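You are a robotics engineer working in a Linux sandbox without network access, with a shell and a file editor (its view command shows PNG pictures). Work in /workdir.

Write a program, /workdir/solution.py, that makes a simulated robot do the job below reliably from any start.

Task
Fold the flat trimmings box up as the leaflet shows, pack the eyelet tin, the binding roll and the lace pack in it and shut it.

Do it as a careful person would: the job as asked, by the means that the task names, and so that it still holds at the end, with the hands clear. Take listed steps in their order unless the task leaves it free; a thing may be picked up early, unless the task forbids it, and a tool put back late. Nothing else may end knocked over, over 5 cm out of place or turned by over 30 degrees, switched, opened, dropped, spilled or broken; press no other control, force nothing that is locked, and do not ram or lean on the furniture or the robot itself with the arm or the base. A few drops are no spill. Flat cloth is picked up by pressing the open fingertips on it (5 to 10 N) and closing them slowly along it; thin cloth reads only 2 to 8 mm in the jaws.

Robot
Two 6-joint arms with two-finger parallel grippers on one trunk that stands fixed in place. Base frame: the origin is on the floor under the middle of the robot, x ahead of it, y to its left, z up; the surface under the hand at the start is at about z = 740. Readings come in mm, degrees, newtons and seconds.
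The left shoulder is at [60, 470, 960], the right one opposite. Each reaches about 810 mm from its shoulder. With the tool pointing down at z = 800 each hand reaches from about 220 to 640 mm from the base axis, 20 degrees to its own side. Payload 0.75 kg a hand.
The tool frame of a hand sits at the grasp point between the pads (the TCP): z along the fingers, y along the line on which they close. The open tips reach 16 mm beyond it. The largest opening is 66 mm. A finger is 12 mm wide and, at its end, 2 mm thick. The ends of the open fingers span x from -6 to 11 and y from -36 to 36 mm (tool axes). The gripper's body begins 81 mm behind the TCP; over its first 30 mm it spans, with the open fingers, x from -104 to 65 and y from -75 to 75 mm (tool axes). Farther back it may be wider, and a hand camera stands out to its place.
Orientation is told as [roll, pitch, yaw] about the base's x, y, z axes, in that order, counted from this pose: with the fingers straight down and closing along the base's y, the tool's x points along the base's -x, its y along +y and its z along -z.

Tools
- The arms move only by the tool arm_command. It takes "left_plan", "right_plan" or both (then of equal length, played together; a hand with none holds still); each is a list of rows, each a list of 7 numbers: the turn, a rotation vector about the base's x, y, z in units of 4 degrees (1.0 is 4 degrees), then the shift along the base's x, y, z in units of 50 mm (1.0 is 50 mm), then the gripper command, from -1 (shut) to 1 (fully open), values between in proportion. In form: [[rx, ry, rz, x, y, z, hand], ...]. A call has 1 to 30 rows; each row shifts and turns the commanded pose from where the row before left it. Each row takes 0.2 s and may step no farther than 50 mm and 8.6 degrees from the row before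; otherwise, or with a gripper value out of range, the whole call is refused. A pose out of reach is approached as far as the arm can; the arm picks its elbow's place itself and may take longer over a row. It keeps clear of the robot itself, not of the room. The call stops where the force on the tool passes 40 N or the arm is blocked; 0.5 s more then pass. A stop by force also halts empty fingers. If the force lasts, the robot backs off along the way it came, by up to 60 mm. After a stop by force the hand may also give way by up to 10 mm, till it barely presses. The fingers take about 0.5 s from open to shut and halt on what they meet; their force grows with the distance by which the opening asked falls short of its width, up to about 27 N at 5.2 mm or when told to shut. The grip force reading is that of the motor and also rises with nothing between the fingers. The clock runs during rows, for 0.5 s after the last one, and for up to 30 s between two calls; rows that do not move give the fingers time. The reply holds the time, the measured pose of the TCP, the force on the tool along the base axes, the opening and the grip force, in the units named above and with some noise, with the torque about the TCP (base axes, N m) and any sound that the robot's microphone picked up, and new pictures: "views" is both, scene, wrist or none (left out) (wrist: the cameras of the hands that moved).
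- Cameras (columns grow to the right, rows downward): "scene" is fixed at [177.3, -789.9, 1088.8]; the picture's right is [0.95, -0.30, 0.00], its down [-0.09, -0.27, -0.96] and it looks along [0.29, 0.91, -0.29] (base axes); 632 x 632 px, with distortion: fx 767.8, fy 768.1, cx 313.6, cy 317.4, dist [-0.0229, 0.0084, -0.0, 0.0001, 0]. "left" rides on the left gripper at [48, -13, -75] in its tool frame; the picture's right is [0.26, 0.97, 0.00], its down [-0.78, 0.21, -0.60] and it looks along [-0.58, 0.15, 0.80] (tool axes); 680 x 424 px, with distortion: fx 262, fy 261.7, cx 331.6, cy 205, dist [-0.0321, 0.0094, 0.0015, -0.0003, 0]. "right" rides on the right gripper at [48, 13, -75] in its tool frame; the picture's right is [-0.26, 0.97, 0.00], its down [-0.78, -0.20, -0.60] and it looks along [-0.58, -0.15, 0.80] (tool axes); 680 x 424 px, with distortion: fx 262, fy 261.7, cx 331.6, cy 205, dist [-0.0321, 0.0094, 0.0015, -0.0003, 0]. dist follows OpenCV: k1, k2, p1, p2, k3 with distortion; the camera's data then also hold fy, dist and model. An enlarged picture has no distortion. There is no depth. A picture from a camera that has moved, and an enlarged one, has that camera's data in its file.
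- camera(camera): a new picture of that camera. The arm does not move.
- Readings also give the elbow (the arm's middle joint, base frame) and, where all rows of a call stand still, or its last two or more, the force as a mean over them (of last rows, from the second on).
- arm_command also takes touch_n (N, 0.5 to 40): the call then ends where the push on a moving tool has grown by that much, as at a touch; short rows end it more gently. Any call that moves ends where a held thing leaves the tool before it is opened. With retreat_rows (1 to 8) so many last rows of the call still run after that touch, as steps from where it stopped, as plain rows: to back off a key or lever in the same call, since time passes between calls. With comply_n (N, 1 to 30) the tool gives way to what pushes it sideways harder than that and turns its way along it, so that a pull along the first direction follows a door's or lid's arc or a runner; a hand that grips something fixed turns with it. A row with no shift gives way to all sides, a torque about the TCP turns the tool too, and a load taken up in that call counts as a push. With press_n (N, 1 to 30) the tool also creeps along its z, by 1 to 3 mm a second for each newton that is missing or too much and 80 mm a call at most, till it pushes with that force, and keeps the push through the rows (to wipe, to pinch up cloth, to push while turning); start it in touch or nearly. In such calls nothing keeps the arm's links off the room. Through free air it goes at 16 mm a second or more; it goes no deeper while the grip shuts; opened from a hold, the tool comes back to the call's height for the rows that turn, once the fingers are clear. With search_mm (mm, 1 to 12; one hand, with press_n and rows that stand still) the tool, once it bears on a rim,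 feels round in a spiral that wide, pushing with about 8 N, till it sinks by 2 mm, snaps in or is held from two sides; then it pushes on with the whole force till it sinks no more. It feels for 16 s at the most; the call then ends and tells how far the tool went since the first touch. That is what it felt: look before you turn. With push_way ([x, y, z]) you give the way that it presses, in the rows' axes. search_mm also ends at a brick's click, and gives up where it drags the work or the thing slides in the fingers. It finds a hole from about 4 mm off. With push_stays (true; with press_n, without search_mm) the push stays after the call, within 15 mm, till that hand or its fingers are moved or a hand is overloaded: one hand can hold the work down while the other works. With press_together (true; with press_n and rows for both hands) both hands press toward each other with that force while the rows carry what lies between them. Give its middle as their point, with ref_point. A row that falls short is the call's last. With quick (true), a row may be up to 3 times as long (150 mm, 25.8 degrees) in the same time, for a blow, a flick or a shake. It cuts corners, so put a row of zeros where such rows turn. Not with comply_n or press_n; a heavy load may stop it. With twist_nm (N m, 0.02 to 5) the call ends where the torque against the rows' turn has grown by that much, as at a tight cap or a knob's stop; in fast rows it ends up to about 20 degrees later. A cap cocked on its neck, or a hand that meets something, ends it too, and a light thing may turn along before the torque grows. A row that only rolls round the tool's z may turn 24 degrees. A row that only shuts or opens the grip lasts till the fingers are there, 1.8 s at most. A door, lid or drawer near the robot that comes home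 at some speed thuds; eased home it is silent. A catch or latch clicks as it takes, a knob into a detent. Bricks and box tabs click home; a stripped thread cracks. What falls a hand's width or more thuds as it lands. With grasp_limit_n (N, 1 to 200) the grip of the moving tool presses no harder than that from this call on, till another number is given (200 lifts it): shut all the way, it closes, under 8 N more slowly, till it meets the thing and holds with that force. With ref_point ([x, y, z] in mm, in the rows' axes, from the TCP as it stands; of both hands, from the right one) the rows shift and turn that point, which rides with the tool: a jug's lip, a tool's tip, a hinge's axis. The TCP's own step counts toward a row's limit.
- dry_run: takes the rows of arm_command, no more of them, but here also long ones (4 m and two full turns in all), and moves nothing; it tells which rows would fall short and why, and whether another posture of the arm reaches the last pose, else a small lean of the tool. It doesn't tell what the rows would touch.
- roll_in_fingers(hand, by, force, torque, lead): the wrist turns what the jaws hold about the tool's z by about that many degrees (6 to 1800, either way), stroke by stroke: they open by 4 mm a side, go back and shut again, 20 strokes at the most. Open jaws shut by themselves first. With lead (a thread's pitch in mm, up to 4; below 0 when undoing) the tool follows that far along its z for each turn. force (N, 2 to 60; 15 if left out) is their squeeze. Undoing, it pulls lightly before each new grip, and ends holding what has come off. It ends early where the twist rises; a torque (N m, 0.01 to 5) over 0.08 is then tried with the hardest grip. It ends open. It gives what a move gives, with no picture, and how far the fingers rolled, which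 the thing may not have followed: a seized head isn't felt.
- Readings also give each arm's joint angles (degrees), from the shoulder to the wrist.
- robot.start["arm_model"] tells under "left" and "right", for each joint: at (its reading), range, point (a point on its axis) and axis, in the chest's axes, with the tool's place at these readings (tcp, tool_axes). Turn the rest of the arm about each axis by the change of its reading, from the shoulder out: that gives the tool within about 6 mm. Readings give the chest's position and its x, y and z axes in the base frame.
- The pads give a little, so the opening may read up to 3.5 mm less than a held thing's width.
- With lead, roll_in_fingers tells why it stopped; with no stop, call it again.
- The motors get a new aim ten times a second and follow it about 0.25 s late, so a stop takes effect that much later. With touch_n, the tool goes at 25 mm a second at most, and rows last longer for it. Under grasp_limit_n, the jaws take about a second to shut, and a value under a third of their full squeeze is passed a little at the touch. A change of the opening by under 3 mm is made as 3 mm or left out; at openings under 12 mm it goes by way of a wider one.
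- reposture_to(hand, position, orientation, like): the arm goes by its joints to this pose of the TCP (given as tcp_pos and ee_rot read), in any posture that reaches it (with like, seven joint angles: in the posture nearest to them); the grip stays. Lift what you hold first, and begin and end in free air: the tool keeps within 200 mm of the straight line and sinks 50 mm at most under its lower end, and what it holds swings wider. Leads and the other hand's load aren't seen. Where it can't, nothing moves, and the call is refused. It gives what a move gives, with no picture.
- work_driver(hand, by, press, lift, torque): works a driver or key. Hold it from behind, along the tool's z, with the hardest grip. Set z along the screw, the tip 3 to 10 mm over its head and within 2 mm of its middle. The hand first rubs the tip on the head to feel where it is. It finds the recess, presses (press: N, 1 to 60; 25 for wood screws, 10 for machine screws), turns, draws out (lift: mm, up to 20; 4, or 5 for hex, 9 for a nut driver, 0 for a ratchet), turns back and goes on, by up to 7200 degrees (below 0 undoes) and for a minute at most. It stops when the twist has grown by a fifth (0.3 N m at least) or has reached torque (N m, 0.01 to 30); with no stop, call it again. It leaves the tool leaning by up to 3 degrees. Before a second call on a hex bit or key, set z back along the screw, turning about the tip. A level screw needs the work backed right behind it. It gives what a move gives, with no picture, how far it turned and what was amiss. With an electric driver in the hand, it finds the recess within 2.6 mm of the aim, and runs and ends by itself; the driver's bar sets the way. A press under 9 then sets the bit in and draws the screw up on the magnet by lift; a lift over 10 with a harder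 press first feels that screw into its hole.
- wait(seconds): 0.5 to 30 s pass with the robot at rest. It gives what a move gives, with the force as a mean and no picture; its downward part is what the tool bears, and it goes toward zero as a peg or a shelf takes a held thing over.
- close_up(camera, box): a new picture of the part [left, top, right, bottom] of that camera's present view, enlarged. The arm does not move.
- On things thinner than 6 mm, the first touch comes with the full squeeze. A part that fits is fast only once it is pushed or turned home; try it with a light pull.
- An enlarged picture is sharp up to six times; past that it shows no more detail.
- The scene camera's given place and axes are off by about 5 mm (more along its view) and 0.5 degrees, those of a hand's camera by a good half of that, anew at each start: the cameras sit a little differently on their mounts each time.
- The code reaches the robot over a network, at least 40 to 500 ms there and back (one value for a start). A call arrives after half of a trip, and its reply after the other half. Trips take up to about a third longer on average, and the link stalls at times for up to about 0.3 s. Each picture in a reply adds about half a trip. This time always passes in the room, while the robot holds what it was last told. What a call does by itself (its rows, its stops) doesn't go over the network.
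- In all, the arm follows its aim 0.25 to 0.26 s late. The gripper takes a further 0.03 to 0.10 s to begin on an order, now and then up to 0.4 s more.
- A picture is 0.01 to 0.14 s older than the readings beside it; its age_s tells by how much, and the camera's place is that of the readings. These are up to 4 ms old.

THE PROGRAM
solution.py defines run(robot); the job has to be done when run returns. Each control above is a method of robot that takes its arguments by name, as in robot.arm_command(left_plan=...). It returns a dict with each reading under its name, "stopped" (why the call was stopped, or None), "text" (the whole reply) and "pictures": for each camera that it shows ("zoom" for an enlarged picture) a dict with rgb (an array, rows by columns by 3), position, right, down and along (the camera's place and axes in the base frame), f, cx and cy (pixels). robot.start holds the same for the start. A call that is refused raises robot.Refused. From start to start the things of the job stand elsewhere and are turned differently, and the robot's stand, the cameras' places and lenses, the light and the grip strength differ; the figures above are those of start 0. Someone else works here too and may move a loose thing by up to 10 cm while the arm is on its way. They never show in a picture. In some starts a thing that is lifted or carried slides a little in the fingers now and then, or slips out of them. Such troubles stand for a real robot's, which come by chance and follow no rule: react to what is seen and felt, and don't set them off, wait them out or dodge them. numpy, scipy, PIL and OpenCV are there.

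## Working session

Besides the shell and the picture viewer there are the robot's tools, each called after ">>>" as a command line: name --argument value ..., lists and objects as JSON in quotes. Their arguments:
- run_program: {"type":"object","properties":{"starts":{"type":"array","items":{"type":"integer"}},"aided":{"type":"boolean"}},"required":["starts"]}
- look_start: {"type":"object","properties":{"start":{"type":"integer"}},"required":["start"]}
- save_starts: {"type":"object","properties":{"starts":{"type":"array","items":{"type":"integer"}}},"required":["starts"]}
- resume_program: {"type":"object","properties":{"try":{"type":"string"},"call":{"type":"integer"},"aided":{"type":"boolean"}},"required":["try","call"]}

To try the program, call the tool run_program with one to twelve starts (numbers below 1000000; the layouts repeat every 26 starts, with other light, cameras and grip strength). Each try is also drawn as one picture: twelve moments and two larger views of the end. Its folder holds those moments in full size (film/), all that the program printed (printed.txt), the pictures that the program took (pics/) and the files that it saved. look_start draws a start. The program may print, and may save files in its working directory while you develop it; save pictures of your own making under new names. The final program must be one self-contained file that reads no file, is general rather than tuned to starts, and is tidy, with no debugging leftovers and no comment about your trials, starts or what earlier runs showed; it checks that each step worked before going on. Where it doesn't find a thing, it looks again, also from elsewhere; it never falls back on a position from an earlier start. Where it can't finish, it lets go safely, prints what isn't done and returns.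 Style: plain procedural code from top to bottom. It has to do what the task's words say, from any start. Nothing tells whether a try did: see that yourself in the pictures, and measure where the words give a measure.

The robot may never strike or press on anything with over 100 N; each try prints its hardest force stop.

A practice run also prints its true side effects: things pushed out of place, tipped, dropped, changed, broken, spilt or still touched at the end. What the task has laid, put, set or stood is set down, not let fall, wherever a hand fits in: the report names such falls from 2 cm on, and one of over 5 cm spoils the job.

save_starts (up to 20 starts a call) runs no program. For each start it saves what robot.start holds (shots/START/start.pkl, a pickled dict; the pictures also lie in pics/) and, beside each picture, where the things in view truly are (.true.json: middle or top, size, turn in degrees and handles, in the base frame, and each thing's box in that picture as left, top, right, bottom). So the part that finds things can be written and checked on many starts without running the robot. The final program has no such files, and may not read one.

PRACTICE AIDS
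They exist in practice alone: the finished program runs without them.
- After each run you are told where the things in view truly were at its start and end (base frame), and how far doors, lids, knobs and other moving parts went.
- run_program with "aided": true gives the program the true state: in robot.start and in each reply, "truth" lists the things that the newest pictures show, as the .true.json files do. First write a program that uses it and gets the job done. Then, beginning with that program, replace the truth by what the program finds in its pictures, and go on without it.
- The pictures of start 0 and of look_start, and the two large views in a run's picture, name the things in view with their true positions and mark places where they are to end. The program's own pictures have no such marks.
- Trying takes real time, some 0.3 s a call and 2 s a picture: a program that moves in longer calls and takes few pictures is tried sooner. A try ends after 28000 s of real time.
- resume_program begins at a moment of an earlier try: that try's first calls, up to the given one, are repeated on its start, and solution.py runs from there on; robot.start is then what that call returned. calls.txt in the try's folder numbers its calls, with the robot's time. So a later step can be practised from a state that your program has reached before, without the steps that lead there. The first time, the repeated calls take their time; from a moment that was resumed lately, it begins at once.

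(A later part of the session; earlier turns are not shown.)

View /workdir/tmp/sc.png

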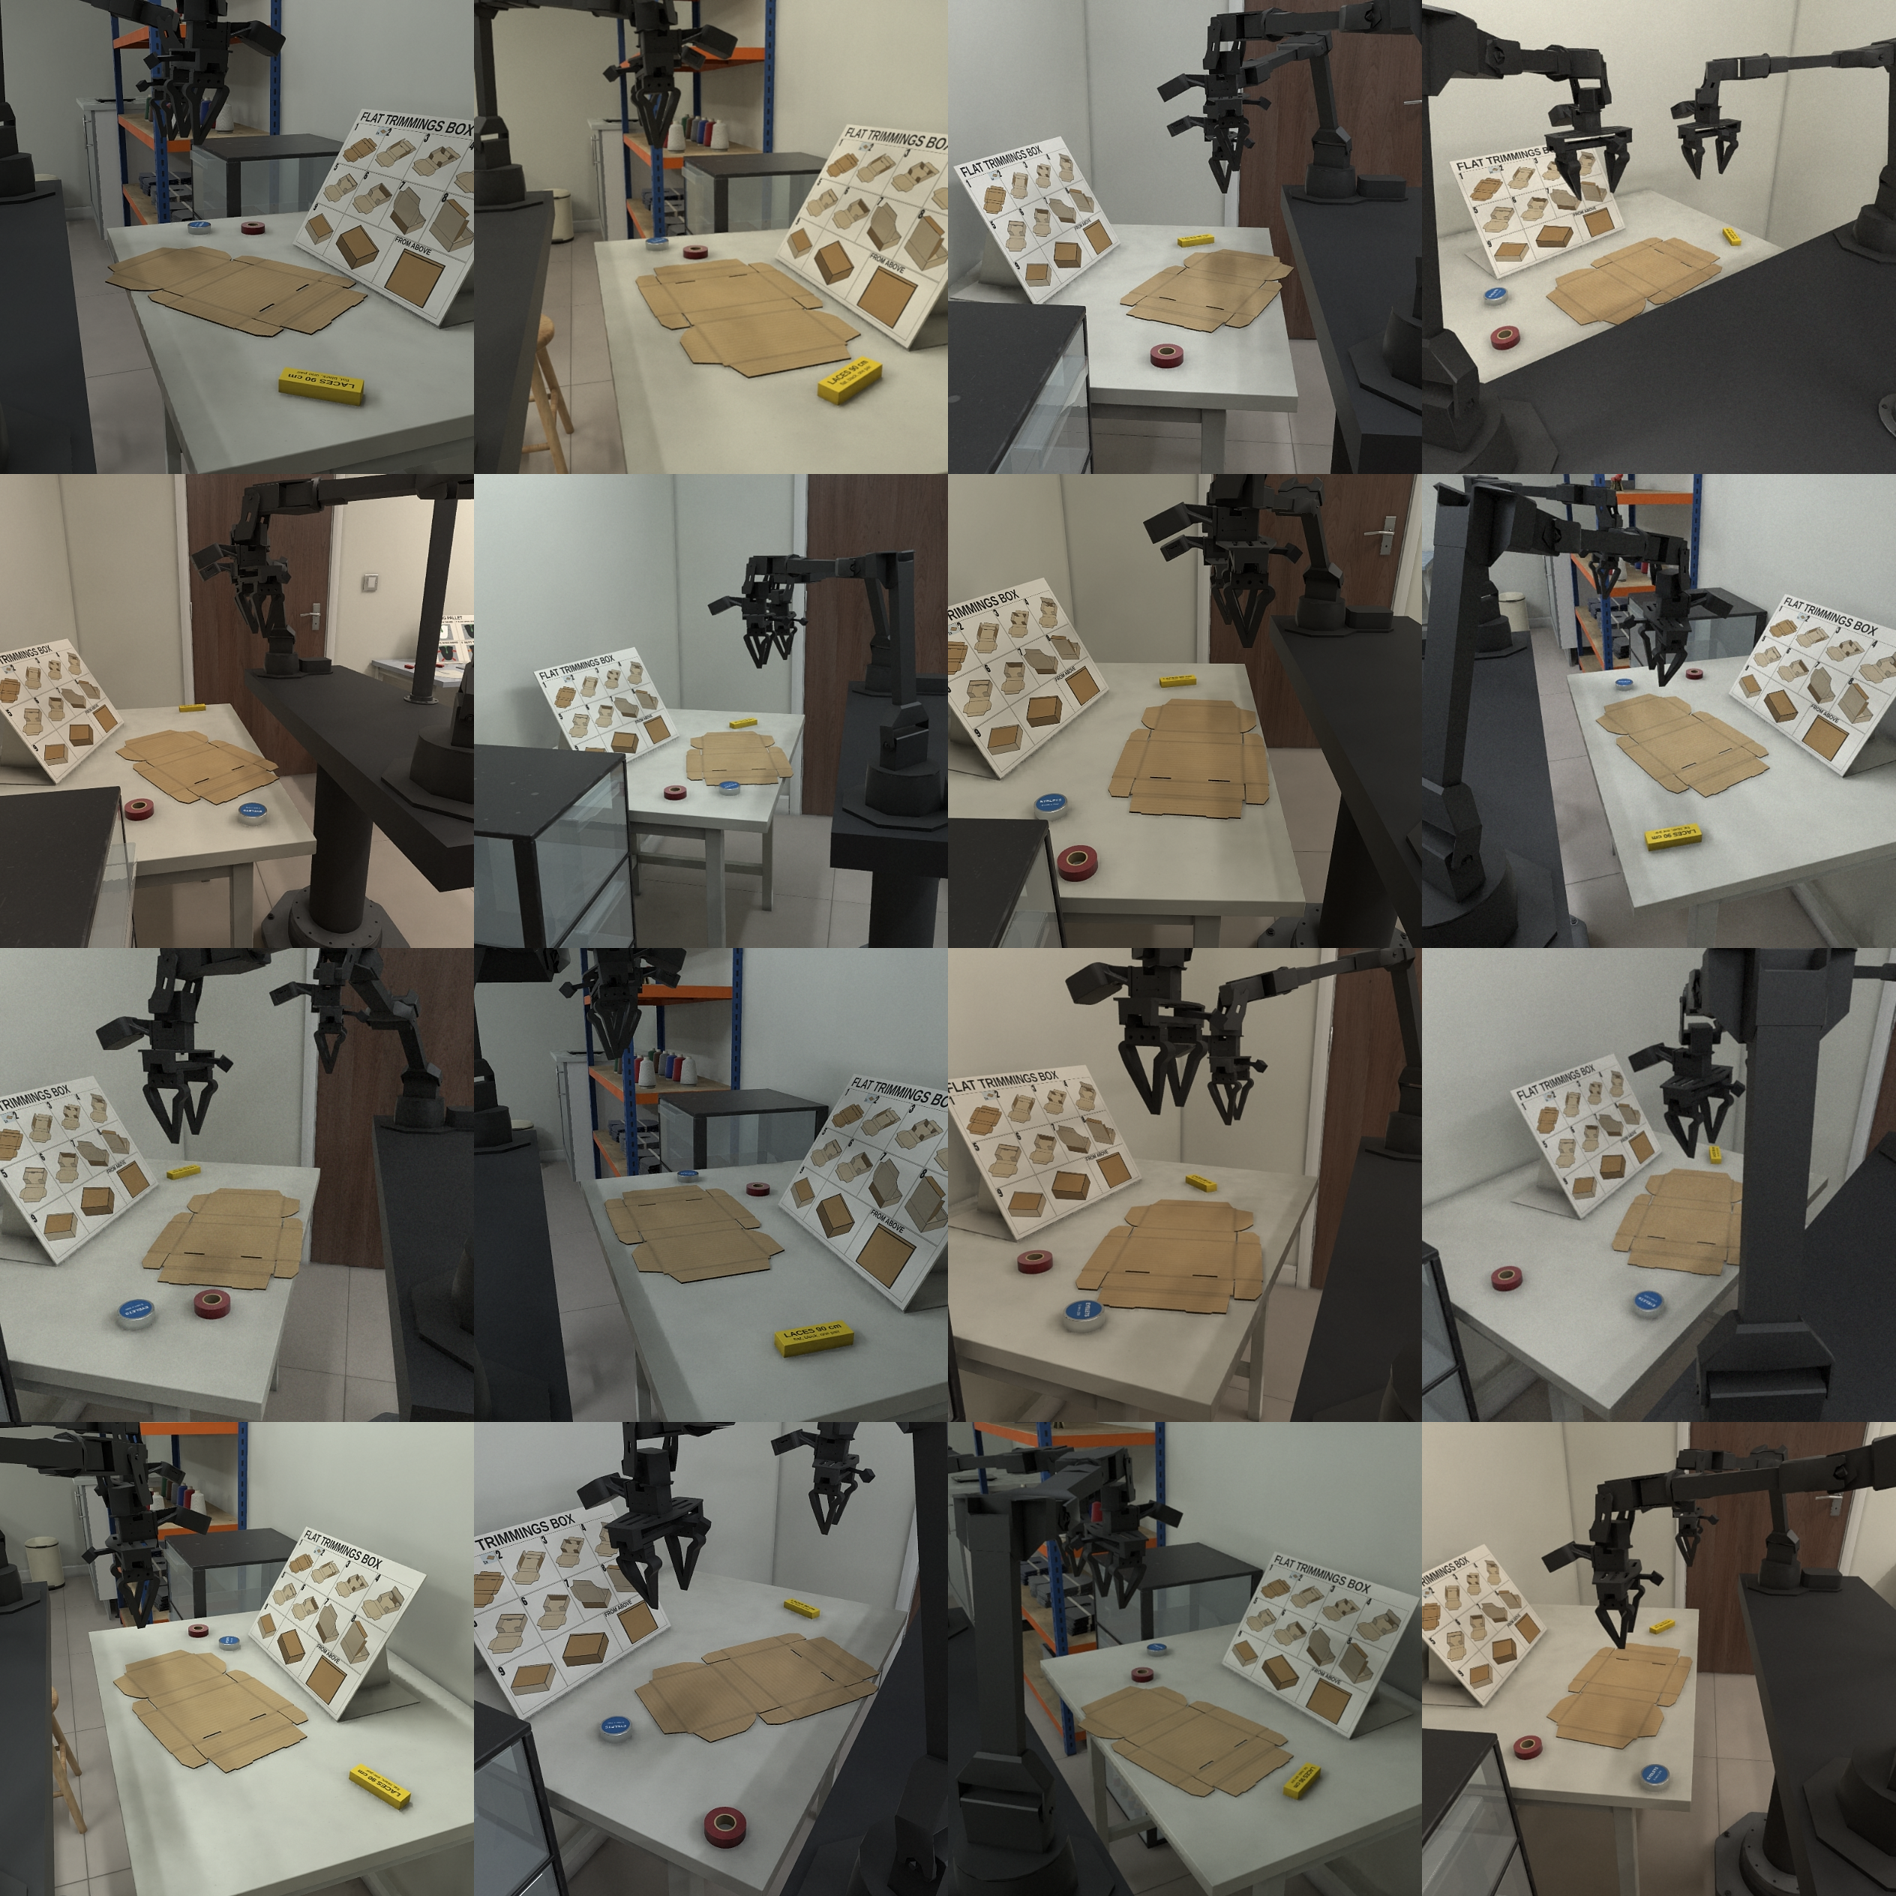

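View /workdir/runs/002_start0/film.png

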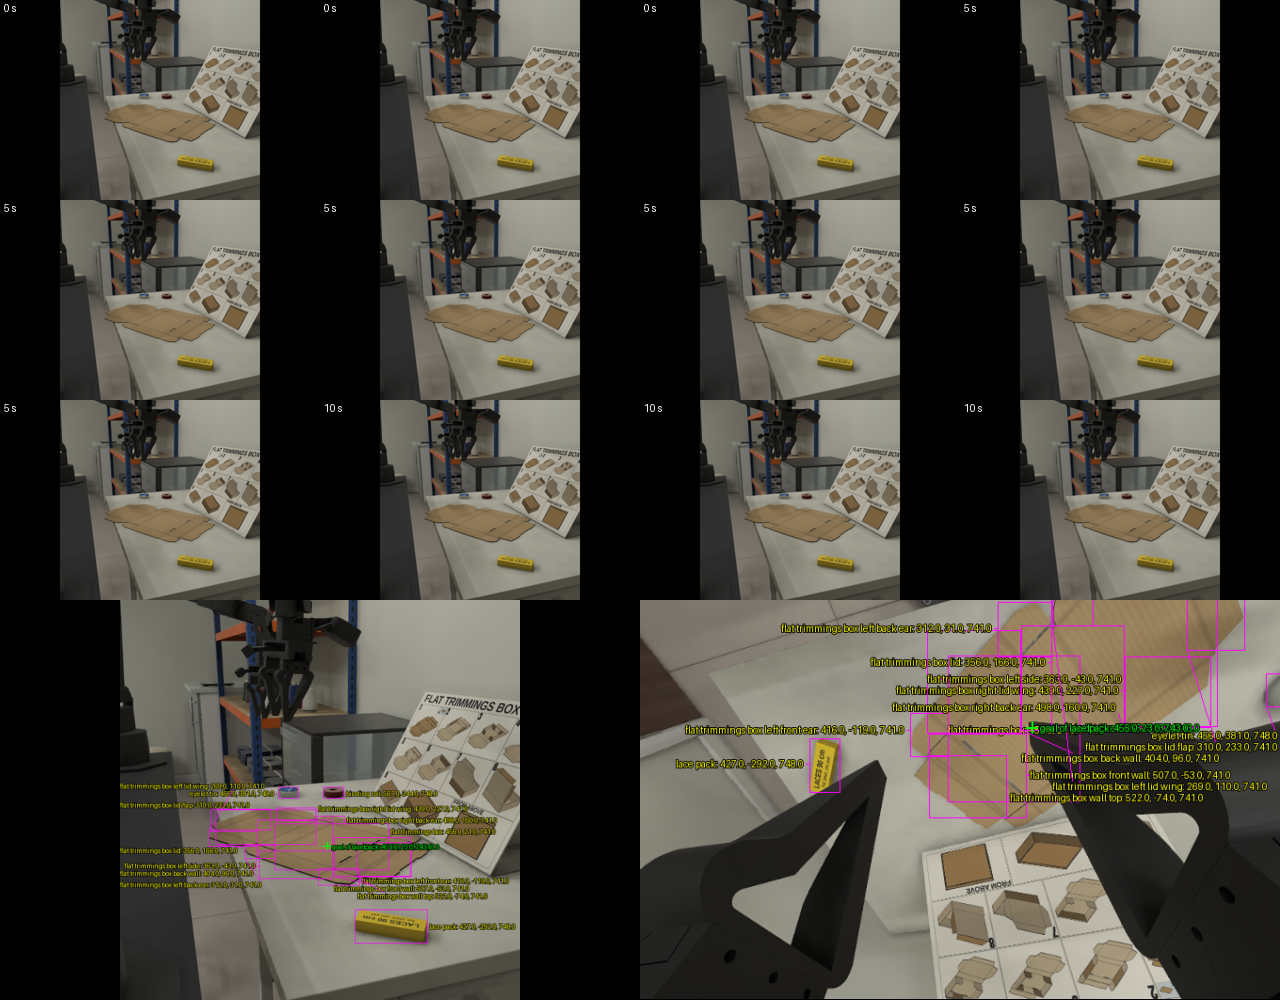

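```bash
cd /workdir; cat > solution.py <<'EOF'
import numpy as np
from PIL import Image
def run(robot):
    for i,b in enumerate([[0,170,130,300],[80,170,210,300],[20,250,150,380],[100,240,230,370],[50,290,180,420]]):
        r=robot.close_up(camera='scene',box=b)
EOF
python3 - <<'EOF'
import pickle,json,numpy as np
acc={}
for i in range(16):
    d={}
    for c in ('scene','left','right'):
        t=json.load(open(f'/workdir/shots/{i}/pics/000_{c}.true.json'))
        for x in t['things']: d[x['name']]=x
    b=d['flat trimmings box']; c=np.array(b['centre']); a=np.radians(b['yaw'])
    R=np.array([[np.cos(a),np.sin(a),0],[-np.sin(a),np.cos(a),0],[0,0,1]])
    for k,v in d.items():
        if 'moves' in v:
            acc.setdefault(k,[]).append(np.r_[R@(np.array(v['centre'])-c),R@(np.array(v['pivot'])-c),R@np.array(v['axis']),R@(np.array(v['handles'][0])-c) if 'handles' in v else [0,0,0],v['shut_open']])
np.set_printoptions(precision=1,suppress=True,linewidth=200)
for k,v in acc.items(): print(k[19:].ljust(18),len(v),np.mean(v,0))
s=pickle.load(open('/workdir/shots/0/start.pkl','rb'))
print(s.keys()); print({k:(v if k!='rgb' else v.shape) for k,v in s['pictures']['left'].items()})
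for i in range(16):
    s=pickle.load(open(f'/workdir/shots/{i}/start.pkl','rb'))
    print(i,s['left_tcp_pos'],s['right_tcp_pos'],s['chest position'],s['arm_model']['left']['point'][1],s['pictures']['scene']['position'],s['pictures']['scene']['f'],s['pictures']['left']['f'],s['pictures']['left']['rgb'].shape,s['pictures']['scene']['rgb'].shape)
EOF
```

```text
right lid wing     14 [103.3 178.7   0.   87.2 176.2   0.   -0.   -1.    0.  114.3 188.4   0.   90.    0. ]
lid flap           13 [  0.3 257.5   0.    0.2 240.2   0.    1.   -0.    0.    0.3 267.1   0.   90.    0. ]
lid                16 [  0.1 176.3   0.    0.1 112.1   0.    1.   -0.    0.    0.    0.    0.   90.    0. ]
left side          12 [-113.1    0.3    0.   -91.6    0.1    0.     0.     1.     0.     0.     0.     0.    90.     0. ]
left front ear     12 [-112.9  -92.7    0.  -113.7  -65.7    0.    -1.    -0.     0.  -104.1 -113.5    0.    90.     0. ]
left back ear      11 [-112.8   90.1    0.  -113.7   65.9    0.     1.    -0.     0.  -104.   108.3    0.    90.     0. ]
right back ear     11 [113.   90.    0.  113.9  65.6   0.    1.   -0.    0.  108.8 107.9   0.   90.    0. ]
back wall          15 [ 0.1 90.8  0.   0.1 69.   0.   1.  -0.   0.   0.   0.   0.  90.   0. ]
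front wall         15 [ -0.2 -90.7   0.   -0.1 -69.    0.   -1.    0.    0.    0.    0.    0.   90.    0. ]
left lid wing      10 [-103.   179.3    0.   -86.8  176.4    0.    -0.     1.     0.  -113.9  188.8    0.    90.     0. ]
wall top           14 [  -0.1 -115.7    0.     0.  -112.1    0.    -1.     0.     0.     0.     0.     0.    90.     0. ]
right side         10 [113.1   0.    0.   91.4  -0.1   0.   -0.   -1.    0.    0.    0.    0.   90.    0. ]
inner wall         13 [  -0.  -139.9    0.    -0.  -118.8    0.    -1.     0.     0.     0.1 -153.2    0.    90.     0. ]
right front ear    10 [ 113.   -92.8    0.   113.7  -65.7    0.    -1.     0.     0.   108.8 -113.7    0.    90.     0. ]
dict_keys(['stopped', 'text', 'time_s', 'left_tcp_pos', 'left_ee_rot', 'left_wrist_force', 'left_torque', 'left_finger_gap', 'left_gripper_force', 'left_joint angles', 'left_elbow', 'right_tcp_pos', 'right_ee_rot', 'right_wrist_force', 'right_torque', 'right_finger_gap', 'right_gripper_force', 'right_joint angles', 'right_elbow', 'chest position', 'chest axes', 'pictures', 'arm_model'])
{'position': array([ 335.5,  288.3, 1045.6]), 'right': array([-0.3,  1. ,  0. ]), 'down': array([0.8, 0.2, 0.6]), 'along': array([ 0.6,  0.2, -0.8]), 'f': 262.0, 'cx': 331.6, 'cy': 205.0, 'fy': 261.7, 'dist': array([-0.,  0.,  0., -0.,  0.]), 'model': 'radial', 'age_s': 0.044, 'rgb': (424, 680, 3)}
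0 [383.2, 301.1, 970.4] [346.8, -62.5, 1008.9] [-0.2, -0.1, 960.2] [60.0, 470.0, 0.0] [ 177.3 -789.9 1088.8] 767.8 262.0 (424, 680, 3) (632, 632, 3)
1 [376.7, 287.8, 1020.7] [348.9, -47.6, 1014.7] [-0.1, -0.1, 959.9] [60.0, 470.0, 0.0] [ 236.8 -773.9 1074.5] 706.0 262.0 (424, 680, 3) (632, 632, 3)
2 [315.7, 157.4, 1041.0] [338.3, -97.0, 945.6] [0.1, 0.0, 959.8] [60.0, 470.0, 0.0] [ 312.  1161.7 1208.6] 821.3 262.0 (424, 680, 3) (632, 632, 3)
3 [324.1, 141.0, 1022.2] [323.3, -141.2, 1009.7] [0.2, 0.0, 959.8] [60.0, 470.0, 0.0] [-277.7  459.1 1244.1] 519.4 262.0 (424, 680, 3) (632, 632, 3)
4 [326.6, 261.7, 1066.4] [287.3, -26.3, 1063.0] [0.0, -0.0, 960.1] [60.0, 470.0, 0.0] [ 488.7  938.6 1116.1] 517.5 262.0 (424, 680, 3) (632, 632, 3)
5 [352.5, 224.3, 1052.3] [336.7, -102.7, 1014.1] [0.1, 0.1, 960.0] [60.0, 470.0, 0.0] [ 146.4 1543.  1286.1] 821.3 262.0 (424, 680, 3) (632, 632, 3)
6 [346.8, 302.1, 1046.8] [350.7, -26.6, 987.8] [-0.0, 0.0, 960.1] [60.0, 470.0, 0.0] [ 407.3  866.5 1199.9] 648.1 262.0 (424, 680, 3) (632, 632, 3)
7 [358.5, 213.0, 1032.9] [387.2, -153.7, 971.6] [-0.0, 0.1, 959.9] [60.0, 470.0, 0.0] [ 181.3 -826.1 1261.1] 585.1 262.0 (424, 680, 3) (632, 632, 3)
8 [454.3, 345.8, 998.2] [288.9, 2.7, 1053.6] [-0.0, -0.2, 960.0] [60.0, 470.0, 0.0] [ 244.3  927.4 1139.9] 645.0 262.0 (424, 680, 3) (632, 632, 3)
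9 [357.9, 288.3, 1070.3] [286.8, -25.1, 1072.9] [-0.0, 0.1, 960.2] [60.0, 470.0, 0.0] [ 174.6 -781.6 1111.7] 688.3 262.0 (424, 680, 3) (632, 632, 3)
10 [365.5, 202.0, 1019.5] [388.8, -148.2, 945.8] [-0.1, 0.1, 959.9] [60.0, 470.0, 0.0] [ 146.7  725.6 1087. ] 684.5 262.0 (424, 680, 3) (632, 632, 3)
11 [321.4, 145.6, 1007.0] [330.8, -122.4, 1031.3] [-0.0, -0.1, 959.9] [60.0, 470.0, 0.0] [ -28.8  733.1 1266.8] 638.0 262.0 (424, 680, 3) (632, 632, 3)
12 [366.8, 198.8, 1033.1] [324.6, -136.3, 1000.9] [0.0, 0.0, 960.0] [60.0, 470.0, 0.0] [ 252.4 -797.6 1253.7] 651.8 262.0 (424, 680, 3) (632, 632, 3)
13 [443.9, 258.6, 992.5] [337.9, -97.8, 1018.1] [-0.0, 0.3, 960.1] [60.0, 470.0, 0.0] [  89.2  773.  1239.8] 664.1 262.0 (424, 680, 3) (632, 632, 3)
14 [333.5, 116.2, 1050.7] [315.3, -159.3, 1071.8] [-0.0, 0.2, 960.1] [60.0, 470.0, 0.0] [  -26.  -1027.9  1365.2] 821.3 262.0 (424, 680, 3) (632, 632, 3)
15 [432.9, 276.4, 995.6] [343.8, -78.0, 1026.3] [-0.1, 0.0, 959.9] [60.0, 470.0, 0.0] [ 318.8  851.1 1263.7] 540.9 262.0 (424, 680, 3) (632, 632, 3)
```

>>> run_program --starts '[2]'

```text
start 2: the program ran to its end; ended at 2 s after 5 calls; force stops 0; side effects: none; picture: runs/004_start2/film.png
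truly, at the start (base frame, mm): flat trimmings box middle [368.0, 9.0, 741.0], turned 159.0 degrees; eyelet tin middle [617.0, 252.0, 748.0], turned -89.0 degrees; flat trimmings box inside top [368.0, 7.0, 743.0], turned 159.0 degrees; binding roll middle [412.0, 291.0, 748.0], turned 39.0 degrees; lace pack middle [406.0, -317.0, 748.0], turned -149.0 degrees; flat trimmings box back wall middle [336.0, -76.0, 741.0], turned to -0.0 degrees (shut 90.0, open 0.0); flat trimmings box lid middle [305.0, -156.0, 741.0], turned to -0.0 degrees (shut 90.0, open 0.0); flat trimmings box left back ear middle [441.0, -116.0, 741.0], turned to 0.0 degrees (shut 90.0, open 0.0); flat trimmings box right back ear middle [230.0, -35.0, 741.0], turned to 0.0 degrees (shut 90.0, open 0.0); flat trimmings box left lid wing middle [400.0, -196.0, 741.0], turned to 0.0 degrees (shut 90.0, open 0.0); flat trimmings box right lid wing middle [208.0, -121.0, 741.0], turned to 0.0 degrees (shut 90.0, open 0.0); flat trimmings box lid flap middle [275.0, -231.0, 741.0], turned to 0.0 degrees (shut 90.0, open 0.0); flat trimmings box left side middle [474.0, -32.0, 741.0], turned to 0.0 degrees (shut 90.0, open 0.0); flat trimmings box right side middle [263.0, 49.0, 741.0], turned to 0.0 degrees (shut 90.0, open 0.0); flat trimmings box front wall middle [401.0, 93.0, 741.0], turned to -0.0 degrees (shut 90.0, open 0.0); flat trimmings box right front ear middle [296.0, 136.0, 741.0], turned to -0.0 degrees (shut 90.0, open 0.0)
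truly, at the end (base frame, mm): flat trimmings box middle [368.0, 9.0, 741.0], turned 159.0 degrees; eyelet tin middle [617.0, 252.0, 748.0], turned -89.0 degrees; flat trimmings box inside top [368.0, 7.0, 743.0], turned 159.0 degrees; binding roll middle [412.0, 291.0, 748.0], turned 39.0 degrees; lace pack middle [406.0, -317.0, 748.0], turned -149.0 degrees; flat trimmings box back wall middle [336.0, -76.0, 741.0], turned to -0.0 degrees (shut 90.0, open 0.0); flat trimmings box lid middle [305.0, -156.0, 741.0], turned to -0.0 degrees (shut 90.0, open 0.0); flat trimmings box left back ear middle [441.0, -116.0, 741.0], turned to 0.0 degrees (shut 90.0, open 0.0); flat trimmings box right back ear middle [230.0, -35.0, 741.0], turned to 0.0 degrees (shut 90.0, open 0.0); flat trimmings box left lid wing middle [400.0, -196.0, 741.0], turned to 0.0 degrees (shut 90.0, open 0.0); flat trimmings box right lid wing middle [208.0, -121.0, 741.0], turned to 0.0 degrees (shut 90.0, open 0.0); flat trimmings box lid flap middle [275.0, -231.0, 741.0], turned to 0.0 degrees (shut 90.0, open 0.0); flat trimmings box left side middle [474.0, -32.0, 741.0], turned to 0.0 degrees (shut 90.0, open 0.0); flat trimmings box right side middle [263.0, 49.0, 741.0], turned to 0.0 degrees (shut 90.0, open 0.0); flat trimmings box front wall middle [401.0, 93.0, 741.0], turned to -0.0 degrees (shut 90.0, open 0.0); flat trimmings box right front ear middle [296.0, 136.0, 741.0], turned to -0.0 degrees (shut 90.0, open 0.0)
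truly, parts that move: flat trimmings box back wall turns from 90 (shut) to 0 (open) degrees: -0 at the start, -0 to -0 on the way, -0 at the end; flat trimmings box lid turns from 90 (shut) to 0 (open) degrees: -0 at the start, -0 to -0 on the way, -0 at the end; flat trimmings box left back ear turns from 90 (shut) to 0 (open) degrees: 0 at the start, 0 to 0 on the way, 0 at the end; flat trimmings box right back ear turns from 90 (shut) to 0 (open) degrees: 0 at the start, 0 to 0 on the way, 0 at the end; flat trimmings box left lid wing turns from 90 (shut) to 0 (open) degrees: 0 at the start, 0 to 0 on the way, 0 at the end; flat trimmings box right lid wing turns from 90 (shut) to 0 (open) degrees: 0 at the start, 0 to 0 on the way, 0 at the end; flat trimmings box lid flap turns from 90 (shut) to 0 (open) degrees: 0 at the start, 0 to 0 on the way, 0 at the end; flat trimmings box left side turns from 90 (shut) to 0 (open) degrees: 0 at the start, 0 to 0 on the way, 0 at the end
```

```bash
cd /workdir; python3 -c "
from PIL import Image
import glob
f=sorted(glob.glob('runs/004_start2/pics/*zoom.png'))
W=Image.new('RGB',(632*2,632*2))
for i,m in enumerate(f[:4]): W.paste(Image.open(m),(i%2*632,i//2*632))
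W.save('tmp/a.png')
"
```

```text
(no output)
```

View /workdir/tmp/a.png

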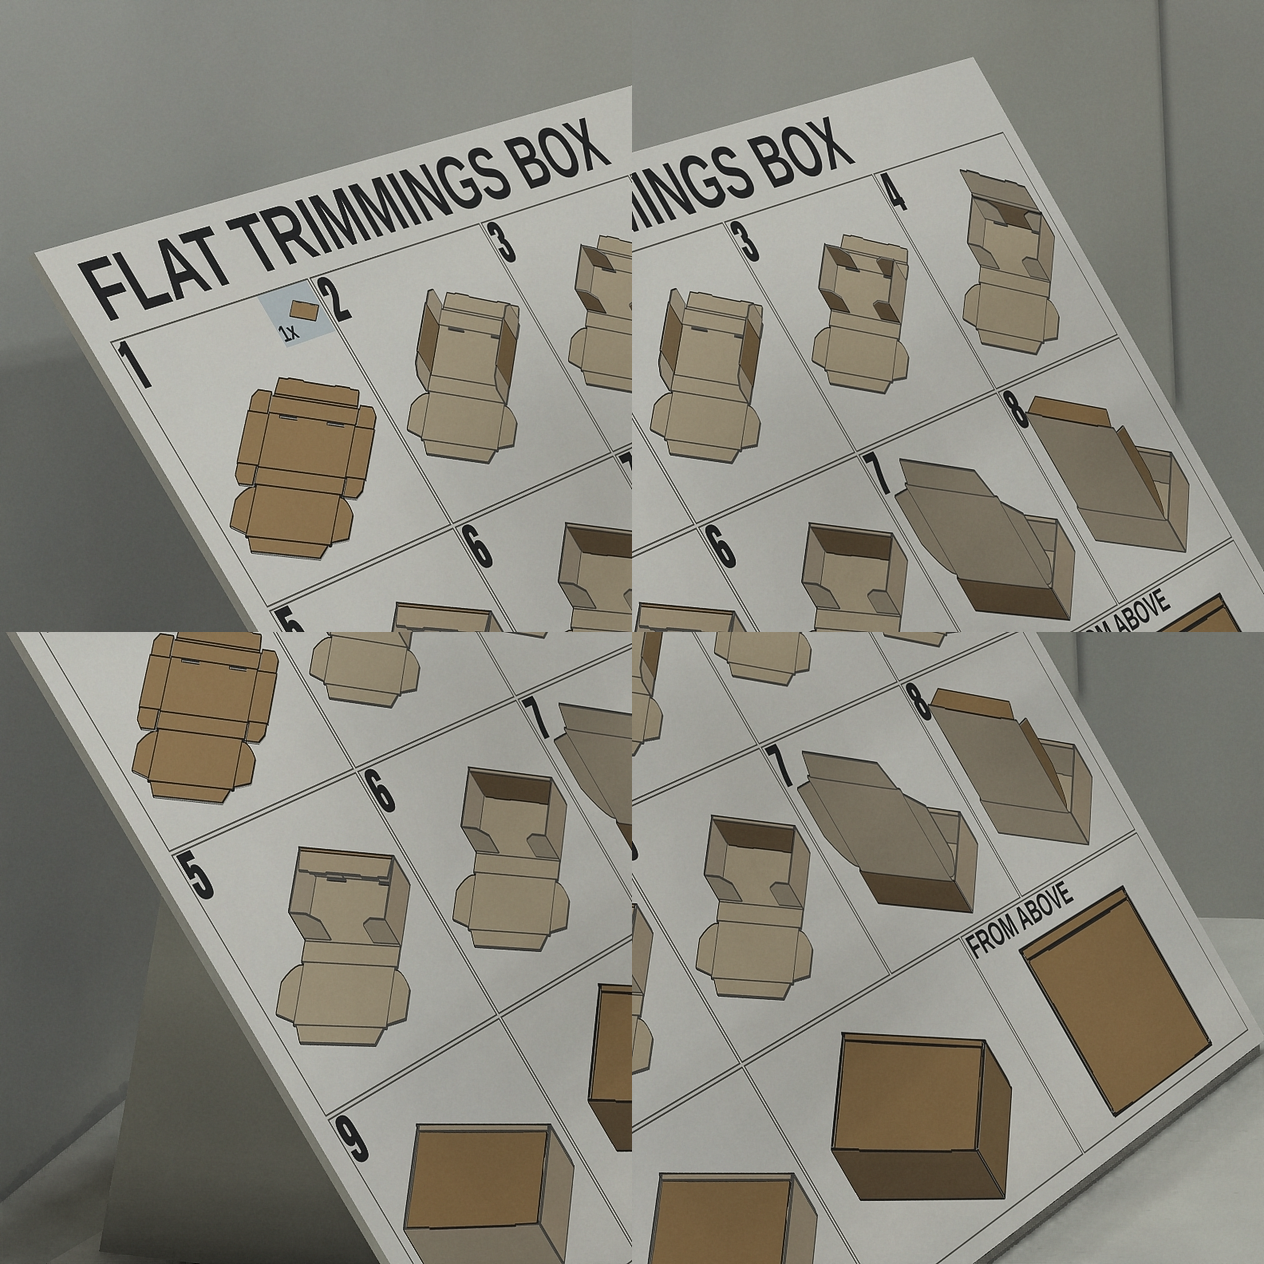

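```bash
cd /workdir; pip list 2>/dev/null | head -40; which gcc g++ cc; mkdir -p dev; cat > dev/lib0.py <<'EOF'
import pickle, time
import numpy as np
import cv2
from scipy.spatial.transform import Rotation as Rot
np.set_printoptions(precision=1, suppress=True, linewidth=200)
R0 = np.diag([-1.0, 1.0, -1.0])
def read_pose(r, h):
    return np.array(r[h + '_tcp_pos']), Rot.from_euler('xyz', r[h + '_ee_rot'], degrees=True).as_matrix() @ R0
def rv(R): return Rot.from_matrix(R).as_rotvec(degrees=True)
def rm(v): return Rot.from_rotvec(v, degrees=True).as_matrix()
def tool(az, tilt, roll=0):
    return rm([0, 0, az]) @ rm([0, -tilt, 0]) @ rm([0, 0, roll]) @ R0
class S: pass
LOG = []
def init(robot, cmd=None):
    S.robot = robot; S.r = robot.start
    S.cmd = cmd or {h: list(read_pose(S.r, h)) + [1.0] for h in ('left', 'right')}
def rows_for(h, path, n):
    out = []
    for (p, R, g), k in zip(path, n):
        p0, Ra, g0 = S.cmd[h]
        p = p0 if p is None else np.array(p, float); R = Ra if R is None else R; g = g0 if g is None else g
        out += [list(rv(R @ Ra.T) / 4 / k) + list((p - p0) / 50 / k) + [g]] * k
        S.cmd[h] = [p, R, g]
    return out
def go(step=25, rest=0, **kw):
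    paths = {h: kw.pop(h) for h in ('left', 'right') if h in kw}
    m = len(next(iter(paths.values()))); n = [1] * m
    for h, path in paths.items():
        p0, Ra, _ = S.cmd[h]
        for i, (p, R, g) in enumerate(path):
            p = p0 if p is None else np.array(p, float); R = Ra if R is None else R
            n[i] = max(n[i], int(np.ceil(max(np.linalg.norm(p - p0) / step, np.linalg.norm(rv(R @ Ra.T)) / 8))))
            p0, Ra = p, R
    rows = {h: rows_for(h, path, n) + [[0] * 6 + [S.cmd[h][2]]] * rest for h, path in paths.items()}
    N = sum(n) + rest; views = kw.pop('views', 'none')
    for i in range(0, N, 30):
        S.r = S.robot.arm_command(views=views if i + 30 >= N else 'none', **{h + '_plan': [[float(x) for x in q] for q in v[i:i + 30]] for h, v in rows.items()}, **kw)
        if S.r['stopped']: print('STOP', S.r['stopped']); break
    LOG.append(dict(S.r, cmd={h: list(v) for h, v in S.cmd.items()}))
    return S.r
def show(h, tag=''):
    p, R = read_pose(S.r, h)
    print(tag, h, 'p', p, 'err', p - S.cmd[h][0], 'rerr', rv(R @ S.cmd[h][1].T), 'F', S.r[h + '_wrist_force'], 'q', S.r[h + '_joint angles'], 'gap', S.r[h + '_finger_gap'])
def dump(name='log.pkl'):
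    pickle.dump(LOG, open(name, 'wb'))
EOF
cat > dev/e1.py <<'EOF'
def run(robot):
    import os; print(os.getcwd(), os.listdir('.'))
    init(robot)
    go(left=[([330,260,980],tool(-50,10),-1)], right=[([330,-260,980],tool(50,10),-1)], rest=2, views='both'); show('left'); show('right')
    print(S.r['text'])
    for i in range(2):
        go(left=[(None,None,None)], right=[(None,None,None)]); show('left'); show('right')
    for p,R in [([380,120,900],tool(-50,0)),([440,60,850],tool(-50,20)),([440,20,800],tool(-50,20)),([420,-30,950],tool(-50,37,160)),([420,0,800],tool(-50,30,90)),([420,0,800],tool(-50,30,-90)),([330,260,980],tool(-50,10))]:
        go(left=[(p,R,None)], rest=2, views='both'); show('left')
    for p,R in [([380,-120,900],tool(50,0)),([440,-60,850],tool(50,20)),([440,-20,800],tool(50,20)),([420,30,950],tool(50,37,160))]:
        go(right=[(p,R,1)], rest=2, views='both'); show('right')
    for b in [[0,0,340,212],[170,0,510,212],[340,0,680,212]]:
        LOG.append(robot.close_up(camera='right',box=b))
    print(robot.dry_run(right_plan=[[0,0,0,5,0,0,1]]))
    dump()
EOF
cat dev/lib0.py dev/e1.py > solution.py
```

```text
which: no gcc in (/usr/local/sbin:/usr/local/bin:/usr/sbin:/usr/bin:/sbin:/bin)
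which: no g++ in (/usr/local/sbin:/usr/local/bin:/usr/sbin:/usr/bin:/sbin:/bin)
which: no cc in (/usr/local/sbin:/usr/local/bin:/usr/sbin:/usr/bin:/sbin:/bin)
```

>>> run_program --starts '[15]' --aided true

```text
start 15: the program ran to its end; ended at 45 s after 18 calls; force stops 0; side effects: none; picture: runs/005_start15/film.png
truly, at the start (base frame, mm): flat trimmings box middle [474.0, -16.0, 741.0], turned -10.0 degrees; eyelet tin middle [379.0, 342.0, 748.0], turned -113.0 degrees; flat trimmings box inside top [475.0, -15.0, 743.0], turned -10.0 degrees; binding roll middle [629.0, 287.0, 748.0], turned 77.0 degrees; lace pack middle [426.0, -299.0, 748.0], turned 54.0 degrees; flat trimmings box lid flap middle [517.0, 238.0, 741.0], turned to 0.0 degrees (shut 90.0, open 0.0); flat trimmings box left lid wing middle [402.0, 177.0, 741.0], turned to 0.0 degrees (shut 90.0, open 0.0); flat trimmings box left front ear middle [348.0, -89.0, 741.0], turned to -0.0 degrees (shut 90.0, open 0.0); flat trimmings box lid middle [504.0, 158.0, 741.0], turned to 0.0 degrees (shut 90.0, open 0.0); flat trimmings box left side middle [363.0, 2.0, 741.0], turned to 0.0 degrees (shut 90.0, open 0.0); flat trimmings box front wall middle [459.0, -106.0, 741.0], turned to -0.0 degrees (shut 90.0, open 0.0); flat trimmings box wall top middle [455.0, -130.0, 741.0], turned to -0.0 degrees (shut 90.0, open 0.0); flat trimmings box inner wall middle [451.0, -154.0, 741.0], turned to 0.0 degrees (shut 90.0, open 0.0); flat trimmings box left back ear middle [378.0, 91.0, 741.0], turned to 0.0 degrees (shut 90.0, open 0.0); flat trimmings box back wall middle [489.0, 73.0, 741.0], turned to -0.0 degrees (shut 90.0, open 0.0); flat trimmings box right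 lid wing middle [606.0, 143.0, 741.0], turned to 0.0 degrees (shut 90.0, open 0.0)
truly, at the end (base frame, mm): flat trimmings box middle [474.0, -16.0, 741.0], turned -10.0 degrees; eyelet tin middle [379.0, 342.0, 748.0], turned -113.0 degrees; flat trimmings box inside top [475.0, -15.0, 743.0], turned -10.0 degrees; binding roll middle [629.0, 287.0, 748.0], turned 77.0 degrees; lace pack middle [426.0, -299.0, 748.0], turned 54.0 degrees; flat trimmings box left side middle [363.0, 2.0, 741.0], turned to 0.0 degrees (shut 90.0, open 0.0); flat trimmings box left back ear middle [378.0, 91.0, 741.0], turned to 0.0 degrees (shut 90.0, open 0.0); flat trimmings box back wall middle [489.0, 73.0, 741.0], turned to -0.0 degrees (shut 90.0, open 0.0); flat trimmings box left front ear middle [348.0, -89.0, 741.0], turned to -0.0 degrees (shut 90.0, open 0.0); flat trimmings box front wall middle [459.0, -106.0, 741.0], turned to -0.0 degrees (shut 90.0, open 0.0); flat trimmings box left lid wing middle [402.0, 177.0, 741.0], turned to 0.0 degrees (shut 90.0, open 0.0); flat trimmings box lid middle [504.0, 158.0, 741.0], turned to 0.0 degrees (shut 90.0, open 0.0); flat trimmings box wall top middle [455.0, -130.0, 741.0], turned to -0.0 degrees (shut 90.0, open 0.0); flat trimmings box right side middle [586.0, -35.0, 741.0], turned to 0.0 degrees (shut 90.0, open 0.0); flat trimmings box inner wall middle [451.0, -154.0, 741.0], turned to 0.0 degrees (shut 90.0, open 0.0); flat trimmings box right back ear middle [601.0, 54.0, 741.0], turned to 0.0 degrees (shut 90.0, open 0.0)
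truly, parts that move: flat trimmings box lid flap turns from 90 (shut) to 0 (open) degrees: 0 at the start, 0 to 0 on the way, 0 at the end; flat trimmings box left lid wing turns from 90 (shut) to 0 (open) degrees: 0 at the start, 0 to 0 on the way, 0 at the end; flat trimmings box left front ear turns from 90 (shut) to 0 (open) degrees: -0 at the start, -0 to -0 on the way, -0 at the end; flat trimmings box lid turns from 90 (shut) to 0 (open) degrees: 0 at the start, 0 to 0 on the way, 0 at the end; flat trimmings box left side turns from 90 (shut) to 0 (open) degrees: 0 at the start, 0 to 0 on the way, 0 at the end; flat trimmings box front wall turns from 90 (shut) to 0 (open) degrees: -0 at the start, -0 to -0 on the way, -0 at the end; flat trimmings box wall top turns from 90 (shut) to 0 (open) degrees: -0 at the start, -0 to -0 on the way, -0 at the end; flat trimmings box inner wall turns from 90 (shut) to 0 (open) degrees: 0 at the start, 0 to 0 on the way, 0 at the end
: 77.0, 'tilt': 0, 'foot_top_z': [740.0, 756.0]}, {'name': 'lace pack', 'centre': [426.0, -299.0, 748.0], 'size': [90.0, 28.0, 17.0], 'yaw': 54.0, 'tilt': 0, 'foot_top_z': [740.0, 757.0]}, {'name': 'flat trimmings box left side', 'centre': [363.0, 2.0, 741.0], 'moves': 'turns', 'axis': [0.17, 0.99, 0.0], 'pivot': [384.0, -1.0, 741.0], 'now': 0.0, 'shut_open': [90.0, 0.0]}, {'name': 'flat trimmings box left back ear', 'centre': [378.0, 91.0, 741.0], 'handles': [[390.0, 108.0, 741.0]], 'moves': 'turns', 'axis': [0.99, -0.17, 0.0], 'pivot': [373.0, 67.0, 741.0], 'now': 0.0, 'shut_open': [90.0, 0.0]}, {'name': 'flat trimmings box back wall', 'centre': [489.0, 73.0, 741.0], 'moves': 'turns', 'axis': [0.99, -0.17, 0.0], 'pivot': [486.0, 52.0, 741.0], 'now': -0.0, 'shut_open': [90.0, 0.0]}, {'name':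 'flat trimmings box left front ear', 'centre': [348.0, -89.0, 741.0], 'handles': [[353.0, -111.0, 741.0]], 'moves': 'turns', 'axis': [-0.99, 0.17, 0.0], 'pivot': [351.0, -62.0, 741.0], 'now': -0.0, 'shut_open': [90.0, 0.0]}, {'name': 'flat trimmings box front wall', 'centre': [459.0, -106.0, 741.0], 'moves': 'turns', 'axis': [-0.99, 0.17, 0.0], 'pivot': [463.0, -84.0, 741.0], 'now': -0.0, 'shut_open': [90.0, 0.0]}, {'name': 'flat trimmings box left lid wing', 'centre': [402.0, 177.0, 741.0], 'handles': [[393.0, 189.0, 741.0]], 'moves': 'turns', 'axis': [0.17, 0.99, 0.0], 'pivot': [418.0, 172.0, 741.0], 'now': 0.0, 'shut_open': [90.0, 0.0]}, {'name': 'flat trimmings box lid', 'centre': [504.0, 158.0, 741.0], 'moves': 'turns', 'axis': [0.99, -0.17, 0.0], 'pivot': [493.0, 94.0, 741.0], 'now': 0.0, 'shut_open': [90.0, 0.0]}, {'name': 'flat trimmings box wall top', 'centre': [455.0, -130.0, 741.0], 'moves': 'turns', 'axis': [-0.99, 0.17, 0.0], 'pivot': [456.0, -127.0, 741.0], 'now': -0.0, 'shut_open': [90.0, 0.0]}, {'name': 'flat trimmings box right side', 'centre': [586.0, -35.0, 741.0], 'moves': 'turns', 'axis': [-0.17, -0.99, 0.0], 'pivot': [565.0, -31.0, 741.0], 'now': 0.0, 'shut_open': [90.0, 0.0]}, {'name': 'flat trimmings box inner wall', 'centre': [451.0, -154.0, 741.0], 'handles': [[449.0, -167.0, 741.0]], 'moves': 'turns', 'axis': [-0.99, 0.17, 0.0], 'pivot': [455.0, -134.0, 741.0], 'now': 0.0, 'shut_open': [90.0, 0.0]}, {'name': 'flat trimmings box right back ear', 'centre': [601.0, 54.0, 741.0], 'handles': [[600.0, 72.0, 741.0]], 'moves': 'turns', 'axis': [0.99, -0.17, 0.0], 'pivot': [597.0, 30.0, 741.0], 'now': 0.0, 'shut_open': [90.0, 0.0]}], 'pictures': {}}
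```

```bash
cd /workdir; d=$(ls -d runs/* | tail -1); ls $d $d/pics; cat $d/printed.txt | cut -c1-900
```

```text
runs/005_start15:
calls.txt
film
film.png
log.pkl
pics
printed.txt
solution.py

runs/005_start15/pics:
000_left.json
000_left.png
000_right.json
000_right.png
000_scene.json
000_scene.png
001_left.json
001_left.png
001_right.json
001_right.png
001_scene.json
001_scene.png
004_left.json
004_left.png
004_scene.json
004_scene.png
005_left.json
005_left.png
005_scene.json
005_scene.png
006_left.json
006_left.png
006_scene.json
006_scene.png
007_left.json
007_left.png
007_scene.json
007_scene.png
008_left.json
008_left.png
008_scene.json
008_scene.png
009_left.json
009_left.png
009_scene.json
009_scene.png
010_left.json
010_left.png
010_scene.json
010_scene.png
011_right.json
011_right.png
011_scene.json
011_scene.png
012_right.json
012_right.png
012_scene.json
012_scene.png
013_right.json
013_right.png
013_scene.json
013_scene.png
014_right.json
014_right.png
014_scene.json
014_scene.png
015_zoom.json
015_zoom.png
016_zoom.json
016_zoom.png
017_zoom.json
017_zoom.png
/workdir/runs/005_start15 ['.link', 'solution.py', 'printed.txt', 'pics']
 left p [330.7 261.2 980. ] err [0.7 1.2 0. ] rerr [-0.1  0.7  0.2] F [7.5, -5.6, 2.5] q [36.0, -6.9, 0.0, 113.9, 3.2, 63.9, -15.0] gap 0.0
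 right p [ 331.4 -261.   980. ] err [ 1.4 -1.   0. ] rerr [ 0.3  1.6 -0.1] F [8.5, 5.7, 1.2] q [35.5, -6.4, 0.0, 113.3, 3.9, 64.6, -15.8] gap 0.0
time_s: 2.7
left_tcp_pos: [330.7, 261.2, 980.0]
left_ee_rot: [-0.6, -9.6, -49.7]
left_wrist_force: [7.5, -5.6, 2.5]
left_mean force: [8.25, -5.1, 1.3]
left_torque: [0.21, 0.22, -0.02]
left_finger_gap: 0.0
left_gripper_force: 16.2
left_joint angles: [36.0, -6.9, 0.0, 113.9, 3.2, 63.9, -15.0]
left_elbow: [78.9, 456.0, 1265.0]
right_tcp_pos: [331.4, -261.0, 980.0]
right_ee_rot: [1.4, -9.2, 49.7]
right_wrist_force: [8.5, 5.7, 1.2]
right_mean force: [8.11, 5.9, 0.93]
right_torque: [-0.18, 0.11, 0.06]
right_finger_gap: 0.0
right_gripper_force: 13.9
right_joint angles: [35.5, -6.4, 0.0, 113.3, 3.9, 64.6, -15.8]
right_elbow: [81.0, -454.9, 1264.9]
left joints allow a turn about the tool's z of: [160.0, -190.0]
right joints allow a turn about the tool's z of: [190.0, -160.0]
chest position: [-0.1, 0.0, 959.9]
chest axes: [[1.0, 0.0, 0.0], [0.0, 1.0, 0.0], [0.0, 0.0, 1.0]]
 left p [330.5 261.3 980. ] err [0.5 1.3 0. ] rerr [-0.1  0.7  0.2] F [7.9, -5.7, 1.5] q [36.0, -6.9, 0.0, 114.0, 3.2, 63.9, -15.0] gap 0.0
 right p [ 331.3 -261.1  980. ] err [ 1.3 -1.1  0. ] rerr [ 0.3  1.6 -0.1] F [7.8, 6.0, 0.9] q [35.5, -6.4, 0.0, 113.4, 3.9, 64.6, -15.8] gap 0.0
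 left p [330.5 261.3 979.9] err [ 0.5  1.3 -0.1] rerr [-0.1  0.7  0.2] F [7.8, -5.2, 1.6] q [36.0, -6.9, 0.0, 114.0, 3.2, 63.8, -15.0] gap 0.0
 right p [ 331.2 -261.2  980. ] err [ 1.2 -1.2  0. ] rerr [ 0.3  1.6 -0.1] F [7.0, 5.3, 1.1] q [35.5, -6.4, 0.0, 113.4, 4.0, 64.6, -15.8] gap 0.0
 left p [378.6 123.1 900.1] err [-1.4  3.1  0.1] rerr [-0.4  0.3 -0.1] F [-7.8, 9.1, -1.3] q [47.2, 26.8, 0.0, 82.9, 0.5, 70.3, -3.1] gap 0.0
 left p [436.4  60.8 850.2] err [-3.6  0.8  0.2] rerr [-0.4  0.4 -0.2] F [-2.0, 1.8, 3.7] q [46.8, 34.7, 0.0, 81.9, 2.5, 43.5, -4.9] gap 0.0
 left p [436.9  25.4 794.7] err [-3.1  5.4 -5.3] rerr [-0.1  0.8 -0.1] F [-6.2, 8.8, 3.7] q [49.4, 45.1, 0.0, 74.2, 1.3, 41.2, -1.5] gap 0.0
 left p [418.1 -26.2 926.7] err [ -1.9   3.8 -23.3] rerr [3.3 1.9 0.3] F [2.9, -3.2, -6.8] q [55.4, 33.4, 0.0, 72.9, -5.8, 40.7, 168.7] gap 0.0
 left p [415.6   1.1 801.2] err [-4.4  1.1  1.2] rerr [ 0.7 -0.2  1. ] F [0.8, -0.2, 4.8] q [53.8, 41.5, 0.0, 83.1, -6.3, 26.0, 99.5] gap 0.0
 left p [414.8   3.  797.4] err [-5.2  3.  -2.6] rerr [ 0.7  1.6 -0.6] F [-8.2, 9.6, 2.3] q [52.9, 41.9, 0.0, 82.8, -0.9, 27.0, -86.9] gap 0.0
 left p [329.9 257.1 978.6] err [-0.1 -2.9 -1.4] rerr [-0.2  0.4 -0.5] F [7.4, -6.2, 0.2] q [36.7, -6.7, 0.0, 114.1, 3.0, 63.1, -15.0] gap 0.0
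 right p [ 376.1 -124.5  903.6] err [-3.9 -4.5  3.6] rerr [ 0.5  0.9 -0. ] F [-8.6, -9.1, -1.5] q [47.1, 26.2, 0.0, 83.1, 1.1, 70.9, -3.3] gap 66.0
 right p [436.6 -63.9 850.8] err [-3.4 -3.9  0.8] rerr [0.  1.4 0.2] F [-8.7, -7.5, 2.8] q [46.3, 34.8, 0.0, 81.5, 3.4, 44.8, -5.7] gap 66.0
 right p [437.5 -24.  801.3] err [-2.5 -4.   1.3] rerr [0.4 1.  0.3] F [-4.7, -6.2, 2.9] q [49.3, 44.7, 0.0, 73.6, 1.9, 42.3, -1.9] gap 66.0
 right p [416.9  26.  929.4] err [ -3.1  -4.  -20.6] rerr [-3.5  2.  -0.4] F [1.2, 1.1, -6.3] q [55.5, 33.2, 0.0, 72.5, -5.9, 41.5, -151.1] gap 66.0
{'stopped': None, 'text': 'right hand would fall short: row 1 (row 1: the arm is stretched; short by 117.0 mm and 0.0 degrees; no clear posture reaches the last pose from here)', 'right hand would fall short': 'row 1 (row 1: the arm is stretched; short by 117.0 mm and 0.0 degrees; no clear posture reaches the last pose from here)', 'truth': [{'name': 'flat trimmings box', 'centre': [474.0, -16.0, 741.0], 'size': [183.0, 138.0, 3.0], 'yaw': -10.0, 'tilt': 0, 'foot_top_z': [740.0, 743.0]}, {'name': 'eyelet tin', 'centre': [379.0, 342.0, 748.0], 'size': [51.0, 51.0, 17.0], 'yaw': -113.0, 'tilt': 0, 'foot_top_z': [740.0, 757.0]}, {'name': 'flat trimmings box inside', 'top': [475.0, -15.0, 743.0], 'size': [156.0, 101.0], 'yaw': -10.0}, {'name': 'binding roll', 'centre': [629.0, 287.0, 748.0], 'size': [52.0, 49.0, 16.0], 'yaw': 77.0, 'tilt': 0, 'foot_top_z': [740.0, 756.0]}, {'name': 'lace pac
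```

```bash
cd /workdir; cat > dev/mont.py <<'EOF'
import sys,glob
from PIL import Image, ImageDraw
# mont.py out cols width files...
out,cols,w=sys.argv[1],int(sys.argv[2]),int(sys.argv[3]); fs=sys.argv[4:]
ims=[Image.open(f).convert('RGB') for f in fs]
ims=[m.resize((w,int(m.height*w/m.width)),Image.LANCZOS) for m in ims]
rows=[ims[i:i+cols] for i in range(0,len(ims),cols)]
W=Image.new('RGB',(w*cols,sum(max(m.height for m in r) for r in rows)));y=0;k=0
for r in rows:
    for i,m in enumerate(r):
        W.paste(m,(i*w,y)); ImageDraw.Draw(W).text((i*w+3,y+3),fs[k].split('/')[-1][:-4],fill=(255,255,0));k+=1
    y+=max(m.height for m in r)
W.save(out)
EOF
d=runs/005_start15/pics; python3 dev/mont.py tmp/a.png 2 680 $d/{001_left,005_left,006_left,007_left,008_left,014_right}.png;  python3 dev/mont.py tmp/b.png 2 632 $d/{006,007,008,014}_scene.png
```

```text
(no output)
```

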